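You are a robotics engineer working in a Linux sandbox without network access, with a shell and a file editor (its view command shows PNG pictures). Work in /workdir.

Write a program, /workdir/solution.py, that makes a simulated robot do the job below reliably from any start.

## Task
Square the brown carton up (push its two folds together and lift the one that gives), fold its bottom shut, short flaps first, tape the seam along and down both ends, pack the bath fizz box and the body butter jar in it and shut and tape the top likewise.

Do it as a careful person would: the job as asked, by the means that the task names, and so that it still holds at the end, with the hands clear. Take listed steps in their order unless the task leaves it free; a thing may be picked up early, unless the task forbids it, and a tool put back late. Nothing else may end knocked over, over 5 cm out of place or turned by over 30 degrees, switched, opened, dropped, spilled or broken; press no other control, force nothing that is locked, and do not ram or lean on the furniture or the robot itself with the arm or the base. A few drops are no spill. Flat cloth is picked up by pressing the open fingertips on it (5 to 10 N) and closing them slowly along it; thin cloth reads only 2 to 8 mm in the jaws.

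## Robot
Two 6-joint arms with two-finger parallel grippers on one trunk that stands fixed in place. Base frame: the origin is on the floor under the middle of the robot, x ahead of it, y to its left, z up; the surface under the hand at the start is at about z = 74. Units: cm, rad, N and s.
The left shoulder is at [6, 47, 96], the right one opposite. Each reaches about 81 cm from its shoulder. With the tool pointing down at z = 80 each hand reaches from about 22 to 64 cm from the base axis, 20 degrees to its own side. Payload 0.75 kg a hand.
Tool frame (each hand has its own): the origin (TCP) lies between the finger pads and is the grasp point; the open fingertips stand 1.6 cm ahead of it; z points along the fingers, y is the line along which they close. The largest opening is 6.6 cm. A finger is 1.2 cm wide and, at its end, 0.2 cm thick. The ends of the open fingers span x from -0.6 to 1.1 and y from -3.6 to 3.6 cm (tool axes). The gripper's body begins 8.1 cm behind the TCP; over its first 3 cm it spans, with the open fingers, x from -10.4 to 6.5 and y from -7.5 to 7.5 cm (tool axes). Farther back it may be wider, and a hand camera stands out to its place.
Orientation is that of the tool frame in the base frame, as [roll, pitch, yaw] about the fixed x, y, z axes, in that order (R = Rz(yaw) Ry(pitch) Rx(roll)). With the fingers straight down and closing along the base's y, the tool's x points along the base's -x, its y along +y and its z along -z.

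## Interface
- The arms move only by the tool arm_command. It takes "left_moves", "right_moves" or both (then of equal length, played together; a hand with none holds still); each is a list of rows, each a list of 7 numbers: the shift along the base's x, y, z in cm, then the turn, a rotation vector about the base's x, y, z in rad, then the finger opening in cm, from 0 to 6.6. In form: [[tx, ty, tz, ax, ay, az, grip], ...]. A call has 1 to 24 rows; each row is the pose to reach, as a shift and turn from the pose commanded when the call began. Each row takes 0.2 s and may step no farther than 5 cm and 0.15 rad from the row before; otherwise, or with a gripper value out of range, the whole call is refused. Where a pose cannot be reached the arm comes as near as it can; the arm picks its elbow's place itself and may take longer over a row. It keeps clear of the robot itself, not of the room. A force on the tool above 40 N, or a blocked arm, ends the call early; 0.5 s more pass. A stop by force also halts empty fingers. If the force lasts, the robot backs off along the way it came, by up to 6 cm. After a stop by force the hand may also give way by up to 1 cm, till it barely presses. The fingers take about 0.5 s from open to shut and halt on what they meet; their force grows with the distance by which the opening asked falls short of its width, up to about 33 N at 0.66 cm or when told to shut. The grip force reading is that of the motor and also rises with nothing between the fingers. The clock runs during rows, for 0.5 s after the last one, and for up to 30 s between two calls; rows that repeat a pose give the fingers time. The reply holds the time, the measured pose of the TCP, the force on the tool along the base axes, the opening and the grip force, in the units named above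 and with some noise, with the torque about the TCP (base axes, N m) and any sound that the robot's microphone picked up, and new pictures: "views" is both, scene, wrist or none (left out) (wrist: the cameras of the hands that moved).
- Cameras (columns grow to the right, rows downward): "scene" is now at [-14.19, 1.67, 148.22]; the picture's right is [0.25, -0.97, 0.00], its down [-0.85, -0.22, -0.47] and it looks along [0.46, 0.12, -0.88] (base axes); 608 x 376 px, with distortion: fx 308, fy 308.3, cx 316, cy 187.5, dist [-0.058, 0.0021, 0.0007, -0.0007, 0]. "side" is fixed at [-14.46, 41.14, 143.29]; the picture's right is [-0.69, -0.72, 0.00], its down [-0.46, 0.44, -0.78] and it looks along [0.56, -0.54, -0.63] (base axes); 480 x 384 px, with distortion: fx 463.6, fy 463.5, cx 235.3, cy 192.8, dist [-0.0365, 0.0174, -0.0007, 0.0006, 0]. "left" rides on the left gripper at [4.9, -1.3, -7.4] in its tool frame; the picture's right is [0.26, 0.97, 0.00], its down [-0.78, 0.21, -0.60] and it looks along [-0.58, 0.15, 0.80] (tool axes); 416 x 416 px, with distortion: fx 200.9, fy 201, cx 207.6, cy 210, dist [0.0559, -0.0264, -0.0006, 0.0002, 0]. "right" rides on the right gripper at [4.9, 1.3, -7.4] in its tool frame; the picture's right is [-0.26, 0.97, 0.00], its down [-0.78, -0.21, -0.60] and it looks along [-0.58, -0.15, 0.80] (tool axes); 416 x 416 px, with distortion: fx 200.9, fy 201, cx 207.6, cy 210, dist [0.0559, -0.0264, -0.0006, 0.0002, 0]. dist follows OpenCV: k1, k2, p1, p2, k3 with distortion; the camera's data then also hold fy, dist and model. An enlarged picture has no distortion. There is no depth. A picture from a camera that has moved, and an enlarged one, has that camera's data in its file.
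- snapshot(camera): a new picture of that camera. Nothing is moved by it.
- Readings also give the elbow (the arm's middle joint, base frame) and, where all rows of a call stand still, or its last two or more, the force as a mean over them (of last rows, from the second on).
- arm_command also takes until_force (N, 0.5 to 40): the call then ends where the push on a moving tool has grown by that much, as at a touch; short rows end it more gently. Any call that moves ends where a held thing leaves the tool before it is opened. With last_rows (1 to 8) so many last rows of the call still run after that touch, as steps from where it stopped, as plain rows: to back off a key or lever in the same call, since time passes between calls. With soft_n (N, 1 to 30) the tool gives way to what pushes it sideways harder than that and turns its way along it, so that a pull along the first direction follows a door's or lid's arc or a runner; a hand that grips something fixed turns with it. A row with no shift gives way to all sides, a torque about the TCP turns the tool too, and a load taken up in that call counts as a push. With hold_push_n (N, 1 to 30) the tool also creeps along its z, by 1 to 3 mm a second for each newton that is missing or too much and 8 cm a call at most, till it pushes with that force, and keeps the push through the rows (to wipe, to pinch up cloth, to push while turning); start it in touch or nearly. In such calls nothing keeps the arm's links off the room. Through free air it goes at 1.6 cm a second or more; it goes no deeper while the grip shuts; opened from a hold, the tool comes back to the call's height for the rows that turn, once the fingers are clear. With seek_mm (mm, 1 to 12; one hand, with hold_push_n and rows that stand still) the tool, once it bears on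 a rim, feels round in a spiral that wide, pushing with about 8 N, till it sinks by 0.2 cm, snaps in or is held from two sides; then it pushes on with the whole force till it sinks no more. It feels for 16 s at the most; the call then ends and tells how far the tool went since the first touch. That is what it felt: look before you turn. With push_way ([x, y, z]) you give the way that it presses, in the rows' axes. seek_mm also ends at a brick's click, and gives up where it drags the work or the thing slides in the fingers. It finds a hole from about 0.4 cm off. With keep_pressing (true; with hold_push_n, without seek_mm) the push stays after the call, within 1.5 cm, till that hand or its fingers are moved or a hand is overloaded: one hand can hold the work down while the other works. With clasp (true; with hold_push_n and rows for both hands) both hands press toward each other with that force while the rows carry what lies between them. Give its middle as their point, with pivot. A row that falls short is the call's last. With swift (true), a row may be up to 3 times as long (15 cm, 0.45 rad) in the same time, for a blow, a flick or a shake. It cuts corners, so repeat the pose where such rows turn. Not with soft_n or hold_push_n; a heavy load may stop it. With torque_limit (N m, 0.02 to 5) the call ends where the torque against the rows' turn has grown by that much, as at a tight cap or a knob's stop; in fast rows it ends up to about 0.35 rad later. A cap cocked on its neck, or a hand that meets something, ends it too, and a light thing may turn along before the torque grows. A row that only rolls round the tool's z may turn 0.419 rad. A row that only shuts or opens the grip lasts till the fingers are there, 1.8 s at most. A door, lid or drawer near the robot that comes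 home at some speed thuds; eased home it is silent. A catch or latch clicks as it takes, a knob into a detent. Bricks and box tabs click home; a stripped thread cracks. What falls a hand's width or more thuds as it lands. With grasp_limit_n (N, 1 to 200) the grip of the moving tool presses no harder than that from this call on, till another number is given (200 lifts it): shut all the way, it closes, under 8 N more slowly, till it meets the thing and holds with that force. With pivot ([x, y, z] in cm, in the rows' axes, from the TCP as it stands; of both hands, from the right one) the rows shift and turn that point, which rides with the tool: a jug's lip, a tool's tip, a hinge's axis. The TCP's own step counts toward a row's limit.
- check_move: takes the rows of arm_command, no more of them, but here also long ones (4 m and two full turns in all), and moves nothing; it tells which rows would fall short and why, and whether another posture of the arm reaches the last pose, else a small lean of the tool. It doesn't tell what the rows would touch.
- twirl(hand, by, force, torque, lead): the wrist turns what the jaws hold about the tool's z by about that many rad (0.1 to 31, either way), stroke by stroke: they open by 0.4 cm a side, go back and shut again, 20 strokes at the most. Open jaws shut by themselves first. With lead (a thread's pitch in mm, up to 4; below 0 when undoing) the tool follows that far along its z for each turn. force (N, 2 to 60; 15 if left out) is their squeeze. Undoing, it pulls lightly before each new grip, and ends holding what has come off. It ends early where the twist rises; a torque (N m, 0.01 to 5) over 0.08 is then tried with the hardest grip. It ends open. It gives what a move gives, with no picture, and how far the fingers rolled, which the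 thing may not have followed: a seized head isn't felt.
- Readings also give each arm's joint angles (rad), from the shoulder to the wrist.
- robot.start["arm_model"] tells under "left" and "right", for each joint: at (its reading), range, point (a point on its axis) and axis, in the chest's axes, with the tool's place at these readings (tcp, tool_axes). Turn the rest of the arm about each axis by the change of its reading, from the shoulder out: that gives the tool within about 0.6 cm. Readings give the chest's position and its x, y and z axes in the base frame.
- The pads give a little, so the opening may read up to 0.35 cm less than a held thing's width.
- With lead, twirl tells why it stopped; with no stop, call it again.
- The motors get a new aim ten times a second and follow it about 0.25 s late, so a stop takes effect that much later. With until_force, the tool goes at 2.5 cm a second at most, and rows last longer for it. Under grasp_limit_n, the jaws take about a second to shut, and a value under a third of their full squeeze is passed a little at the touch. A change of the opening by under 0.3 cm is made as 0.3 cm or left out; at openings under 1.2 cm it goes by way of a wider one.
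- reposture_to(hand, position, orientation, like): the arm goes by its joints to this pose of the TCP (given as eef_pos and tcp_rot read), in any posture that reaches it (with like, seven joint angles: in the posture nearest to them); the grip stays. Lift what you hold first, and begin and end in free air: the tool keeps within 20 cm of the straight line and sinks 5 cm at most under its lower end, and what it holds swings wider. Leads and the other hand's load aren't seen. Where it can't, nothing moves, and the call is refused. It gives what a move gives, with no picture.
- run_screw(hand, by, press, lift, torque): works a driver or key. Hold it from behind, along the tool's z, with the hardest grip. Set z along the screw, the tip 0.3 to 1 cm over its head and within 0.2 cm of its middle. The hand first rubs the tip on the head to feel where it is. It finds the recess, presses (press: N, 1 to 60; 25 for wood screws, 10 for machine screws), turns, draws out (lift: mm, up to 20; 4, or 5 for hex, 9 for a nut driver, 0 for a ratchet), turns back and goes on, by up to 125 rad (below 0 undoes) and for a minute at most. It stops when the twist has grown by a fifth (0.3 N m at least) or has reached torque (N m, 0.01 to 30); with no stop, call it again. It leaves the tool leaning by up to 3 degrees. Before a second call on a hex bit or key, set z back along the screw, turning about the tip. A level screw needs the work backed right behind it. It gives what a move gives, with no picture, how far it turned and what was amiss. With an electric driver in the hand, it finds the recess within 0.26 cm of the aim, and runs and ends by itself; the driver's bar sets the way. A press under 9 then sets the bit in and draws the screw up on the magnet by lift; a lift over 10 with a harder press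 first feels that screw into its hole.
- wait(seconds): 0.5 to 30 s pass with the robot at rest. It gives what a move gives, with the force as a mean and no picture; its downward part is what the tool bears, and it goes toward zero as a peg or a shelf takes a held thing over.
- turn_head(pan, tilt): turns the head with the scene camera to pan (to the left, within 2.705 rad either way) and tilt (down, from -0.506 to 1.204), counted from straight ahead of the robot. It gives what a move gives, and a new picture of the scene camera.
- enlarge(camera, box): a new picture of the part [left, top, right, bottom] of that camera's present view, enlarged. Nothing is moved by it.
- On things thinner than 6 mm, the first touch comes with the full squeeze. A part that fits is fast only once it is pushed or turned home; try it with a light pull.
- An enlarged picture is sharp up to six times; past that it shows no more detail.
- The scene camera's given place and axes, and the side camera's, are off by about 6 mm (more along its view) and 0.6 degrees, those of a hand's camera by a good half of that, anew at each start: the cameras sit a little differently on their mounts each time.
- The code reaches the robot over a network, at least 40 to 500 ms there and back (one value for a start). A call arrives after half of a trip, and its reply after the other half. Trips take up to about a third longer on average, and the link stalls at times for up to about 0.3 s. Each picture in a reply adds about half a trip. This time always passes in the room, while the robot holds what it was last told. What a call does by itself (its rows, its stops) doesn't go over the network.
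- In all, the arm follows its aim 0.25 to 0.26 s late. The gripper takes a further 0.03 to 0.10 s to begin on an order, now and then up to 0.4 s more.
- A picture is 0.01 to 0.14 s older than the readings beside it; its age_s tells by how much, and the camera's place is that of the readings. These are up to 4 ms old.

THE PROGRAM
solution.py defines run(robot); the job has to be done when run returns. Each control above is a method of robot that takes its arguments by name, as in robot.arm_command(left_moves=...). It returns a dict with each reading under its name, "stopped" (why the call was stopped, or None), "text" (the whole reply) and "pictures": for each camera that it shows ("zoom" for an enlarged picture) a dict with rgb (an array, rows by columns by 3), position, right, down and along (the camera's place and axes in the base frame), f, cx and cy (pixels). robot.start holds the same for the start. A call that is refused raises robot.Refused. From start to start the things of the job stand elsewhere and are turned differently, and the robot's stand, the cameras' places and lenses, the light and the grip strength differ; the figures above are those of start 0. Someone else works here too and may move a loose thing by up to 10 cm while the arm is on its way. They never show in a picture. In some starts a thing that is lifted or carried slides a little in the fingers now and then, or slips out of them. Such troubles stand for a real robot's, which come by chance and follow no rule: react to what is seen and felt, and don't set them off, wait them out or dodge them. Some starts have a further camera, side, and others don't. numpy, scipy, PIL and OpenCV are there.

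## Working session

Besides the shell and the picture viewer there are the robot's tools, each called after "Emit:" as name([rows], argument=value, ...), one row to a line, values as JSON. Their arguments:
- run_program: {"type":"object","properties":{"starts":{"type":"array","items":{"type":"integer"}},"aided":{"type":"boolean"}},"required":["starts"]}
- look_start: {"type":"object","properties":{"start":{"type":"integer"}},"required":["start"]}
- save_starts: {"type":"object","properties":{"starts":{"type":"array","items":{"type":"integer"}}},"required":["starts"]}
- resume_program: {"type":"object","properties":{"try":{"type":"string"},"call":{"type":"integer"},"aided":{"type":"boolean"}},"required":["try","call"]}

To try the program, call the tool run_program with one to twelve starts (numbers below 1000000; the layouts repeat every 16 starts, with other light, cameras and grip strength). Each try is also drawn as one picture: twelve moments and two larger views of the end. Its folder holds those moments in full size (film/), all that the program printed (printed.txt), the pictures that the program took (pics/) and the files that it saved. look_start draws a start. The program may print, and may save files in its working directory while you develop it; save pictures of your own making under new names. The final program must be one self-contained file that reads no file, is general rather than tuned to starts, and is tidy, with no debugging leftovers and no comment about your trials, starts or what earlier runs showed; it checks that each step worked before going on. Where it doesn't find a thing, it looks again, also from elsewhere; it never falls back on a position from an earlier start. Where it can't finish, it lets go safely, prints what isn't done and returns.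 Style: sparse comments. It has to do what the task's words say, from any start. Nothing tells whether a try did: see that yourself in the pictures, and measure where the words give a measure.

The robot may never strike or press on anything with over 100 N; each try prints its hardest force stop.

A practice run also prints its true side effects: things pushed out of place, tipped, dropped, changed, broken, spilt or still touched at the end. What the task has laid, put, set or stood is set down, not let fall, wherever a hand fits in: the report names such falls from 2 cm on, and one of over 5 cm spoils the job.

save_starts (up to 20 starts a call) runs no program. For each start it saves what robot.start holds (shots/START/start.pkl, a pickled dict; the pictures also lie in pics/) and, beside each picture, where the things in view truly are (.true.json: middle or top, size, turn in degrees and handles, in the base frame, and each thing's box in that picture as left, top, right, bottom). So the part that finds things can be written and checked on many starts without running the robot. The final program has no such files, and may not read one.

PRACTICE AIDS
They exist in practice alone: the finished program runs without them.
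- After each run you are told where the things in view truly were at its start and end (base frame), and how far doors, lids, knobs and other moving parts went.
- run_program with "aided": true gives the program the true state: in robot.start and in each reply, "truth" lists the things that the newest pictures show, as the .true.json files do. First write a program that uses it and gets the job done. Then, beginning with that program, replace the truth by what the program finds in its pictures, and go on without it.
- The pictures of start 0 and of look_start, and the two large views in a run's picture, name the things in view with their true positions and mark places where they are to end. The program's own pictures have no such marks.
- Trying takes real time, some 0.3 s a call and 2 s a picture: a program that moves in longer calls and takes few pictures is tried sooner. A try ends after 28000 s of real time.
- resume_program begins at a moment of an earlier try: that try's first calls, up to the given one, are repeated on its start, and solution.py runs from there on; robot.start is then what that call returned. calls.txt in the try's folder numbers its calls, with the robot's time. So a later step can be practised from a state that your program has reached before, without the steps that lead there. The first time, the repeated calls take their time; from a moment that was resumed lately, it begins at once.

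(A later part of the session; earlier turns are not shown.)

Emit:
run_program(starts=[16,19,28,26,21,22], aided=true)

```text
start 16: the program ran to its end; ended at 784 s after 510 calls; force stops 0; side effects: none; picture: runs/068_start16/film.png
truly, at the start (base frame, cm): brown carton middle [34.3, -10.8, 74.2], turned -63.0 degrees; bath fizz box middle [46.1, 22.5, 77.4], turned -85.0 degrees; brown carton inside top [31.0, -12.4, 81.8], turned -63.0 degrees; body butter jar middle [37.0, 22.1, 77.6], turned -88.0 degrees; brown carton left bottom flap middle [26.1, -11.6, 74.8], turned to 0.0 degrees (shut 90.0, open 0.0); brown carton left wall middle [33.0, -8.1, 74.8], turned to 2.0 degrees (shut 90.0, open 0.0); brown carton front bottom flap middle [27.1, -14.4, 74.2], turned to 0.0 degrees (shut 90.0, open 0.0); brown carton back bottom flap middle [33.9, -27.8, 75.1], turned to 0.0 degrees (shut 90.0, open 0.0); brown carton back wall middle [41.1, -24.1, 75.1], turned to 178.0 degrees (shut 90.0, open 0.0); brown carton left top flap middle [39.9, -4.6, 74.8], turned to 0.0 degrees (shut 90.0, open 0.0); brown carton front top flap middle [41.6, -7.1, 74.2], turned to 0.0 degrees (shut 90.0, open 0.0); brown carton right bottom flap middle [35.6, -30.3, 74.4], turned to -0.0 degrees (shut 90.0, open 0.0); brown carton right wall middle [42.5, -26.8, 74.4], turned to 2.0 degrees (shut 90.0, open 0.0); brown carton back top flap middle [48.4, -20.4, 75.1], turned to 0.0 degrees (shut 90.0, open 0.0); brown carton right top flap middle [49.4, -23.3, 74.4], turned to -0.0 degrees (shut 90.0, open 0.0); order board middle [41.3, 22.3, 74.4], turned -88.0 degrees
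truly, at the end (base frame, cm): brown carton middle [40.0, 3.2, 78.5], turned -14.0 degrees; bath fizz box middle [34.5, -5.5, 77.2], turned -14.0 degrees; brown carton inside top [38.1, -4.2, 74.8], turned -14.0 degrees; body butter jar middle [45.3, -4.5, 77.4], turned -127.0 degrees; red tape gun middle [40.0, -48.0, 76.9], turned 11.0 degrees; brown carton left top flap middle [31.4, -2.5, 82.4], turned to 90.0 degrees (shut 90.0, open 0.0); brown carton front top flap middle [39.0, -0.5, 82.8], turned to 90.3 degrees (shut 90.0, open 0.0); order board middle [41.3, 22.3, 74.4], turned -88.0 degrees; brown carton left wall middle [27.7, -1.6, 78.5], turned to 90.1 degrees (shut 90.0, open 0.0); brown carton back top flap middle [37.1, -7.9, 82.8], turned to 90.3 degrees (shut 90.0, open 0.0); brown carton right top flap middle [44.7, -5.9, 82.4], turned to 90.0 degrees (shut 90.0, open 0.0); brown carton left bottom flap middle [31.4, -2.5, 74.5], turned to 89.7 degrees (shut 90.0, open 0.0); brown carton front bottom flap middle [39.0, -0.5, 74.2], turned to 90.0 degrees (shut 90.0, open 0.0); brown carton back wall middle [36.1, -11.6, 78.5], turned to 89.9 degrees (shut 90.0, open 0.0); brown carton back bottom flap middle [37.1, -7.9, 74.2], turned to 90.0 degrees (shut 90.0, open 0.0); brown carton right wall middle [48.4, -6.9, 78.5], turned to 90.1 degrees (shut 90.0, open 0.0)
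truly, parts that move: brown carton left bottom flap turns from 90 (shut) to 0 (open) degrees: 0 at the start, 0 to 104 on the way, 89.7 at the end; brown carton left wall turns from 90 (shut) to 0 (open) degrees: 2 at the start, 2 to 135 on the way, 90.1 at the end; brown carton front bottom flap turns from 90 (shut) to 0 (open) degrees: 0 at the start, -99.6 to 90.3 on the way, 90 at the end; brown carton back bottom flap turns from 90 (shut) to 0 (open) degrees: 0 at the start, -101.5 to 90.3 on the way, 90 at the end; brown carton back wall turns from 90 (shut) to 0 (open) degrees: 178 at the start, 45 to 178 on the way, 89.9 at the end; brown carton left top flap turns from 90 (shut) to 0 (open) degrees: 0 at the start, 0 to 106.5 on the way, 90 at the end; brown carton front top flap turns from 90 (shut) to 0 (open) degrees: 0 at the start, -100.1 to 90.3 on the way, 90.3 at the end; brown carton right bottom flap turns from 90 (shut) to 0 (open) degrees: -0 at the start, -0.1 to 109.2 on the way, 89.7 at the end
done

start 19: the program ran to its end; ended at 822 s after 505 calls; force stops 0; side effects: none; picture: runs/068_start19/film.png
truly, at the start (base frame, cm): brown carton middle [36.5, -13.0, 74.2], turned -90.0 degrees; bath fizz box middle [44.8, 18.5, 77.4], turned -87.0 degrees; brown carton inside top [32.7, -13.0, 81.8], turned -90.0 degrees; body butter jar middle [35.7, 18.5, 77.6], turned -90.0 degrees; brown carton back wall middle [36.5, -28.0, 75.1], turned to 178.0 degrees (shut 90.0, open 0.0); brown carton back bottom flap middle [28.3, -28.0, 75.1], turned to 0.0 degrees (shut 90.0, open 0.0); brown carton right wall middle [36.5, -31.0, 74.4], turned to 2.0 degrees (shut 90.0, open 0.0); brown carton back top flap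 middle [44.6, -28.0, 75.1], turned to 0.0 degrees (shut 90.0, open 0.0); brown carton right bottom flap middle [28.7, -31.0, 74.4], turned to -0.0 degrees (shut 90.0, open 0.0); brown carton right top flap middle [44.2, -31.0, 74.4], turned to -0.0 degrees (shut 90.0, open 0.0); brown carton left wall middle [36.5, -10.0, 74.8], turned to 2.0 degrees (shut 90.0, open 0.0); order board middle [40.0, 18.5, 74.4], turned -90.0 degrees; brown carton front bottom flap middle [28.3, -13.0, 74.2], turned to 0.0 degrees (shut 90.0, open 0.0); brown carton left bottom flap middle [28.7, -10.0, 74.8], turned to 0.0 degrees (shut 90.0, open 0.0); brown carton front top flap middle [44.6, -13.0, 74.2], turned to 0.0 degrees (shut 90.0, open 0.0); brown carton left top flap middle [44.2, -10.0, 74.8], turned to 0.0 degrees (shut 90.0, open 0.0)
truly, at the end (base frame, cm): bath fizz box middle [38.1, -6.6, 77.2], turned -12.0 degrees; brown carton inside top [42.2, -5.0, 74.8], turned -16.0 degrees; body butter jar middle [47.9, -5.5, 77.4], turned -129.0 degrees; red tape gun middle [40.6, -47.9, 76.9], turned 9.0 degrees; brown carton left top flap middle [35.3, -3.1, 82.4], turned to 89.9 degrees (shut 90.0, open 0.0); order board middle [40.0, 18.5, 74.4], turned -90.0 degrees; brown carton front top flap middle [43.3, -1.3, 82.8], turned to 90.2 degrees (shut 90.0, open 0.0); brown carton left wall middle [31.6, -1.9, 78.5], turned to 92.4 degrees (shut 90.0, open 0.0); brown carton back top flap middle [40.5, -8.5, 82.8], turned to 90.2 degrees (shut 90.0, open 0.0); brown carton left bottom flap middle [35.3, -3.1, 74.5], turned to 89.7 degrees (shut 90.0, open 0.0); brown carton right top flap middle [48.5, -6.7, 82.4], turned to 89.9 degrees (shut 90.0, open 0.0); brown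 carton front bottom flap middle [43.3, -1.3, 74.2], turned to 90.0 degrees (shut 90.0, open 0.0)
truly, parts that move: brown carton back wall turns from 90 (shut) to 0 (open) degrees: 178 at the start, 45 to 178 on the way, 87.6 at the end; brown carton back bottom flap turns from 90 (shut) to 0 (open) degrees: 0 at the start, -100.8 to 90.3 on the way, 90 at the end; brown carton right wall turns from 90 (shut) to 0 (open) degrees: 2 at the start, 2 to 135 on the way, 92.4 at the end; brown carton back top flap turns from 90 (shut) to 0 (open) degrees: 0 at the start, -100.5 to 90.3 on the way, 90.2 at the end; brown carton right bottom flap turns from 90 (shut) to 0 (open) degrees: -0 at the start, -0 to 99.1 on the way, 89.7 at the end; brown carton right top flap turns from 90 (shut) to 0 (open) degrees: -0 at the start, -0.1 to 95.6 on the way, 89.9 at the end; brown carton left wall turns from 90 (shut) to 0 (open) degrees: 2 at the start, 2 to 135 on the way, 92.4 at the end; brown carton front bottom flap turns from 90 (shut) to 0 (open) degrees: 0 at the start, -89.1 to 90.3 on the way, 90 at the end
retry t=186 stand_up the carton does not stand square in its place
done

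start 28: the program ran to its end; ended at 794 s after 472 calls; force stops 0; side effects: none; picture: runs/068_start28/film.png
truly, at the start (base frame, cm): brown carton middle [34.7, -2.0, 74.2], turned -87.0 degrees; bath fizz box middle [46.5, 24.6, 77.4], turned -86.0 degrees; brown carton inside top [31.0, -2.2, 81.8], turned -87.0 degrees; body butter jar middle [37.4, 24.4, 77.6], turned -89.0 degrees; brown carton back wall middle [35.6, -16.9, 75.1], turned to 178.0 degrees (shut 90.0, open 0.0); brown carton back bottom flap middle [27.4, -17.4, 75.1], turned to 0.0 degrees (shut 90.0, open 0.0); brown carton back top flap middle [43.7, -16.5, 75.1], turned to 0.0 degrees (shut 90.0, open 0.0); brown carton left wall middle [34.6, 1.0, 74.8], turned to 2.0 degrees (shut 90.0, open 0.0); brown carton front bottom flap middle [26.6, -2.4, 74.2], turned to 0.0 degrees (shut 90.0, open 0.0); brown carton left bottom flap middle [26.9, 0.6, 74.8], turned to 0.0 degrees (shut 90.0, open 0.0); brown carton front top flap middle [42.9, -1.5, 74.2], turned to 0.0 degrees (shut 90.0, open 0.0); brown carton left top flap middle [42.3, 1.5, 74.8], turned to 0.0 degrees (shut 90.0, open 0.0); order board middle [41.7, 24.5, 74.4], turned -89.0 degrees; red tape gun middle [41.0, -43.0, 76.9], turned 10.0 degrees; carton leaflet middle [73.2, -5.2, 87.3], turned -96.0 degrees
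truly, at the end (base frame, cm): bath fizz box middle [35.4, -4.7, 77.2], turned -18.0 degrees; brown carton inside top [38.2, -3.6, 74.8], turned -19.0 degrees; body butter jar middle [45.8, -4.1, 77.4], turned -132.0 degrees; red tape gun middle [41.5, -43.5, 76.9], turned 8.0 degrees; brown carton left top flap middle [32.1, -1.3, 82.4], turned to 90.0 degrees (shut 90.0, open 0.0); brown carton front top flap middle [39.5, 0.1, 82.8], turned to 90.3 degrees (shut 90.0, open 0.0); brown carton left wall middle [28.4, -0.3, 78.5], turned to 87.6 degrees (shut 90.0, open 0.0); order board middle [41.7, 24.5, 74.4], turned -89.0 degrees; brown carton back top flap middle [37.6, -7.4, 82.8], turned to 90.3 degrees (shut 90.0, open 0.0); brown carton left bottom flap middle [32.1, -1.3, 74.5], turned to 89.7 degrees (shut 90.0, open 0.0); brown carton right top flap middle [45.0, -6.0, 82.4], turned to 90.0 degrees (shut 90.0, open 0.0); brown carton front bottom flap middle [39.5, 0.1, 74.2], turned to 90.0 degrees (shut 90.0, open 0.0); brown carton back wall middle [36.4, -11.0, 78.5], turned to 92.4 degrees (shut 90.0, open 0.0); brown carton back bottom flap middle [37.6, -7.4, 74.2], turned to 90.0 degrees (shut 90.0, open 0.0)
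truly, parts that move: brown carton back wall turns from 90 (shut) to 0 (open) degrees: 178 at the start, 45 to 178 on the way, 92.4 at the end; brown carton back bottom flap turns from 90 (shut) to 0 (open) degrees: 0 at the start, -98.4 to 90.3 on the way, 90 at the end; brown carton back top flap turns from 90 (shut) to 0 (open) degrees: 0 at the start, -96.7 to 90.4 on the way, 90.3 at the end; brown carton left wall turns from 90 (shut) to 0 (open) degrees: 2 at the start, 2 to 135 on the way, 87.6 at the end; brown carton front bottom flap turns from 90 (shut) to 0 (open) degrees: 0 at the start, -99.1 to 90.3 on the way, 90 at the end; brown carton left bottom flap turns from 90 (shut) to 0 (open) degrees: 0 at the start, 0 to 94.8 on the way, 89.7 at the end; brown carton front top flap turns from 90 (shut) to 0 (open) degrees: 0 at the start, -99.1 to 90.3 on the way, 90.3 at the end; brown carton left top flap turns from 90 (shut) to 0 (open) degrees: 0 at the start, -0.9 to 102.8 on the way, 90 at the end
retry t=388 put_gun_back the right hand has lost what it held
done

start 26: the program ran to its end; ended at 752 s after 446 calls; force stops 0; side effects: none; picture: runs/068_start26/film.png
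truly, at the start (base frame, cm): brown carton middle [39.7, -0.7, 74.2], turned -105.0 degrees; bath fizz box middle [43.1, 32.3, 77.4], turned 78.0 degrees; brown carton inside top [36.1, 0.2, 81.8], turned -105.0 degrees; body butter jar middle [51.8, 29.9, 77.6], turned 75.0 degrees; brown carton back wall middle [35.9, -15.2, 75.1], turned to 178.0 degrees (shut 90.0, open 0.0); brown carton back bottom flap middle [28.0, -13.1, 75.1], turned to 0.0 degrees (shut 90.0, open 0.0); brown carton front bottom flap middle [31.8, 1.4, 74.2], turned to 0.0 degrees (shut 90.0, open 0.0); brown carton left wall middle [40.4, 2.2, 74.8], turned to 2.0 degrees (shut 90.0, open 0.0); brown carton left bottom flap middle [33.0, 4.2, 74.8], turned to 0.0 degrees (shut 90.0, open 0.0); brown carton right bottom flap middle [27.6, -16.1, 74.4], turned to -0.0 degrees (shut 90.0, open 0.0); order board middle [47.7, 31.0, 74.4], turned 75.0 degrees; brown carton back top flap middle [43.8, -17.3, 75.1], turned to 0.0 degrees (shut 90.0, open 0.0); brown carton front top flap middle [47.6, -2.8, 74.2], turned to 0.0 degrees (shut 90.0, open 0.0); brown carton left top flap middle [47.9, 0.3, 74.8], turned to 0.0 degrees (shut 90.0, open 0.0); brown carton right top flap middle [42.6, -20.1, 74.4], turned to -0.0 degrees (shut 90.0, open 0.0); red tape gun middle [46.0, -43.0, 76.9], turned 10.0 degrees
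truly, at the end (base frame, cm): bath fizz box middle [34.8, -4.1, 77.2], turned 166.0 degrees; brown carton inside top [38.3, -3.2, 74.8], turned -14.0 degrees; body butter jar middle [44.9, -2.9, 77.4], turned 20.0 degrees; brown carton left top flap middle [31.7, -1.5, 82.4], turned to 90.0 degrees (shut 90.0, open 0.0); brown carton front top flap middle [39.2, 0.5, 82.8], turned to 90.3 degrees (shut 90.0, open 0.0); red tape gun middle [46.0, -42.9, 76.9], turned 11.0 degrees; brown carton left wall middle [28.0, -0.6, 78.5], turned to 89.6 degrees (shut 90.0, open 0.0); brown carton back top flap middle [37.4, -7.0, 82.8], turned to 90.3 degrees (shut 90.0, open 0.0); brown carton right top flap middle [45.0, -5.0, 82.4], turned to 90.0 degrees (shut 90.0, open 0.0); order board middle [47.7, 31.0, 74.4], turned 75.0 degrees; brown carton left bottom flap middle [31.7, -1.5, 74.5], turned to 89.7 degrees (shut 90.0, open 0.0); brown carton front bottom flap middle [39.2, 0.5, 74.2], turned to 90.0 degrees (shut 90.0, open 0.0); brown carton back wall middle [36.5, -10.7, 78.5], turned to 90.4 degrees (shut 90.0, open 0.0); brown carton back bottom flap middle [37.4, -7.0, 74.2], turned to 90.0 degrees (shut 90.0, open 0.0); brown carton right wall middle [48.7, -5.9, 78.5], turned to 89.6 degrees (shut 90.0, open 0.0)
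truly, parts that move: brown carton back wall turns from 90 (shut) to 0 (open) degrees: 178 at the start, 45 to 178 on the way, 90.4 at the end; brown carton back bottom flap turns from 90 (shut) to 0 (open) degrees: 0 at the start, -98.3 to 90.5 on the way, 90 at the end; brown carton front bottom flap turns from 90 (shut) to 0 (open) degrees: 0 at the start, -97 to 90.3 on the way, 90 at the end; brown carton left wall turns from 90 (shut) to 0 (open) degrees: 2 at the start, 2 to 135 on the way, 89.6 at the end; brown carton left bottom flap turns from 90 (shut) to 0 (open) degrees: 0 at the start, 0 to 98.3 on the way, 89.7 at the end; brown carton right bottom flap turns from 90 (shut) to 0 (open) degrees: -0 at the start, -0 to 103.4 on the way, 89.7 at the end; brown carton back top flap turns from 90 (shut) to 0 (open) degrees: 0 at the start, -97.1 to 90.6 on the way, 90.3 at the end; brown carton front top flap turns from 90 (shut) to 0 (open) degrees: 0 at the start, -97.8 to 90.3 on the way, 90.3 at the end
done

start 21: the program ran to its end; ended at 939 s after 565 calls; force stops 0; side effects: none; picture: runs/068_start21/film.png
truly, at the start (base frame, cm): brown carton middle [33.0, -5.4, 74.2], turned -64.0 degrees; bath fizz box middle [45.1, 26.4, 77.4], turned -84.0 degrees; brown carton inside top [29.6, -7.0, 81.8], turned -64.0 degrees; body butter jar middle [36.0, 26.0, 77.6], turned -87.0 degrees; order board middle [40.3, 26.2, 74.4], turned -87.0 degrees; brown carton left top flap middle [38.6, 0.7, 74.8], turned to 0.0 degrees (shut 90.0, open 0.0); brown carton left bottom flap middle [24.7, -6.0, 74.8], turned to 0.0 degrees (shut 90.0, open 0.0); brown carton left wall middle [31.7, -2.6, 74.8], turned to 2.0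 degrees (shut 90.0, open 0.0); brown carton front bottom flap middle [25.7, -8.9, 74.2], turned to 0.0 degrees (shut 90.0, open 0.0); brown carton front top flap middle [40.3, -1.8, 74.2], turned to 0.0 degrees (shut 90.0, open 0.0); brown carton back bottom flap middle [32.2, -22.4, 75.1], turned to 0.0 degrees (shut 90.0, open 0.0); brown carton back wall middle [39.5, -18.8, 75.1], turned to 178.0 degrees (shut 90.0, open 0.0); brown carton back top flap middle [46.8, -15.3, 75.1], turned to 0.0 degrees (shut 90.0, open 0.0); carton leaflet middle [70.6, -1.3, 87.3], turned -108.0 degrees
truly, at the end (base frame, cm): brown carton middle [42.0, 1.3, 78.5], turned -18.0 degrees; bath fizz box middle [36.2, -7.3, 77.2], turned -15.0 degrees; brown carton inside top [39.6, -6.0, 74.8], turned -18.0 degrees; body butter jar middle [46.6, -6.8, 77.4], turned -129.0 degrees; red tape gun middle [41.6, -43.2, 76.9], turned 4.0 degrees; brown carton left top flap middle [33.1, -3.9, 82.4], turned to 90.0 degrees (shut 90.0, open 0.0); brown carton front top flap middle [40.8, -2.4, 82.8], turned to 90.3 degrees (shut 90.0, open 0.0); order board middle [40.3, 26.2, 74.4], turned -87.0 degrees; brown carton left wall middle [29.5, -2.8, 78.5], turned to 90.0 degrees (shut 90.0, open 0.0); brown carton back top flap middle [38.4, -9.7, 82.8], turned to 90.2 degrees (shut 90.0, open 0.0); brown carton left bottom flap middle [33.1, -3.9, 74.5], turned to 89.7 degrees (shut 90.0, open 0.0); brown carton right top flap middle [46.2, -8.2, 82.4], turned to 90.0 degrees (shut 90.0, open 0.0); brown carton front bottom flap middle [40.8, -2.4, 74.2], turned to 90.0 degrees (shut 90.0, open 0.0)
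truly, parts that move: brown carton left top flap turns from 90 (shut) to 0 (open) degrees: 0 at the start, 0 to 102 on the way, 90 at the end; brown carton left bottom flap turns from 90 (shut) to 0 (open) degrees: 0 at the start, 0 to 96.2 on the way, 89.7 at the end; brown carton left wall turns from 90 (shut) to 0 (open) degrees: 2 at the start, 2 to 135 on the way, 90 at the end; brown carton front bottom flap turns from 90 (shut) to 0 (open) degrees: 0 at the start, -98.7 to 90.3 on the way, 90 at the end; brown carton front top flap turns from 90 (shut) to 0 (open) degrees: 0 at the start, -102.3 to 90.3 on the way, 90.3 at the end; brown carton back bottom flap turns from 90 (shut) to 0 (open) degrees: 0 at the start, -100.9 to 90.3 on the way, 90 at the end; brown carton back wall turns from 90 (shut) to 0 (open) degrees: 178 at the start, 45 to 178 on the way, 90 at the end; brown carton back top flap turns from 90 (shut) to 0 (open) degrees: 0 at the start, -100.1 to 90.3 on the way, 90.2 at the end
retry t=508 turn_over the carton does not stand top up in its place
retry t=569 turn_over the carton does not stand top up in its place
done

start 22: the program ran to its end; ended at 591 s after 392 calls; force stops 0; side effects: none; picture: runs/068_start22/film.png
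truly, at the start (base frame, cm): brown carton middle [36.5, -12.6, 74.2], turned -96.0 degrees; bath fizz box middle [35.8, 11.2, 77.4], turned -168.0 degrees; brown carton inside top [32.8, -12.2, 81.8], turned -96.0 degrees; body butter jar middle [34.3, 20.2, 77.6], turned -171.0 degrees; brown carton left bottom flap middle [29.1, -8.8, 74.8], turned to 0.0 degrees (shut 90.0, open 0.0); brown carton left wall middle [36.8, -9.6, 74.8], turned to 2.0 degrees (shut 90.0, open 0.0); brown carton front bottom flap middle [28.4, -11.7, 74.2], turned to 0.0 degrees (shut 90.0, open 0.0); order board middle [35.0, 15.9, 74.4], turned -171.0 degrees; brown carton left top flap middle [44.5, -10.5, 74.8], turned to 0.0 degrees (shut 90.0, open 0.0); brown carton front top flap middle [44.6, -13.5, 74.2], turned to 0.0 degrees (shut 90.0, open 0.0); brown carton back bottom flap middle [26.7, -26.6, 75.1], turned to 0.0 degrees (shut 90.0, open 0.0); brown carton back wall middle [34.8, -27.5, 75.1], turned to 178.0 degrees (shut 90.0, open 0.0); brown carton back top flap middle [42.9, -28.4, 75.1], turned to 0.0 degrees (shut 90.0, open 0.0); carton leaflet middle [69.9, -20.0, 87.3], turned -110.0 degrees
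truly, at the end (base frame, cm): brown carton middle [33.5, 2.9, 78.5], turned -16.0 degrees; bath fizz box middle [34.9, 11.8, 77.4], turned -169.0 degrees; brown carton inside top [31.4, -4.5, 74.8], turned -16.0 degrees; body butter jar middle [34.3, 20.2, 77.6], turned -171.0 degrees; brown carton back top flap middle [29.5, -12.0, 86.6], turned to -0.2 degrees (shut 90.0, open 0.0); brown carton front top flap middle [33.5, 2.8, 86.6], turned to 1.1 degrees (shut 90.0, open 0.0); brown carton left top flap middle [21.2, -1.6, 86.2], turned to 0.1 degrees (shut 90.0, open 0.0); brown carton right top flap middle [41.8, -7.5, 86.2], turned to 0.3 degrees (shut 90.0, open 0.0); brown carton back wall middle [29.5, -12.0, 78.5], turned to 90.9 degrees (shut 90.0, open 0.0); order board middle [35.0, 15.9, 74.4], turned -171.0 degrees; brown carton left wall middle [21.2, -1.6, 78.5], turned to 89.1 degrees (shut 90.0, open 0.0); brown carton right wall middle [41.8, -7.5, 78.5], turned to 89.1 degrees (shut 90.0, open 0.0); brown carton front bottom flap middle [32.5, -0.8, 74.2], turned to 90.1 degrees (shut 90.0, open 0.0); brown carton back bottom flap middle [30.5, -8.3, 74.2], turned to 90.1 degrees (shut 90.0, open 0.0); brown carton left bottom flap middle [24.9, -2.6, 74.5], turned to 89.8 degrees (shut 90.0, open 0.0); brown carton right bottom flap middle [38.1, -6.5, 74.5], turned to 89.8 degrees (shut 90.0, open 0.0)
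truly, parts that move: brown carton left bottom flap turns from 90 (shut) to 0 (open) degrees: 0 at the start, 0 to 106.3 on the way, 89.8 at the end; brown carton left wall turns from 90 (shut) to 0 (open) degrees: 2 at the start, 2 to 135 on the way, 89.1 at the end; brown carton front bottom flap turns from 90 (shut) to 0 (open) degrees: 0 at the start, -103.1 to 90.3 on the way, 90.1 at the end; brown carton left top flap turns from 90 (shut) to 0 (open) degrees: 0 at the start, 0 to 0.1 on the way, 0.1 at the end; brown carton front top flap turns from 90 (shut) to 0 (open) degrees: 0 at the start, -4.9 to 7.3 on the way, 1.1 at the end; brown carton back bottom flap turns from 90 (shut) to 0 (open) degrees: 0 at the start, -97.9 to 90.3 on the way, 90.1 at the end; brown carton back wall turns from 90 (shut) to 0 (open) degrees: 178 at the start, 45 to 178 on the way, 90.9 at the end; brown carton back top flap turns from 90 (shut) to 0 (open) degrees: 0 at the start, -1.4 to 8.8 on the way, -0.2 at the end
retry t=426 turn_over the carton does not stand top up in its place
retry t=480 turn_over the carton does not stand top up in its place
retry t=534 turn_over the carton does not stand top up in its place
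FAILED in 9 turn_over Trouble('the carton does not stand top up in its place')
```

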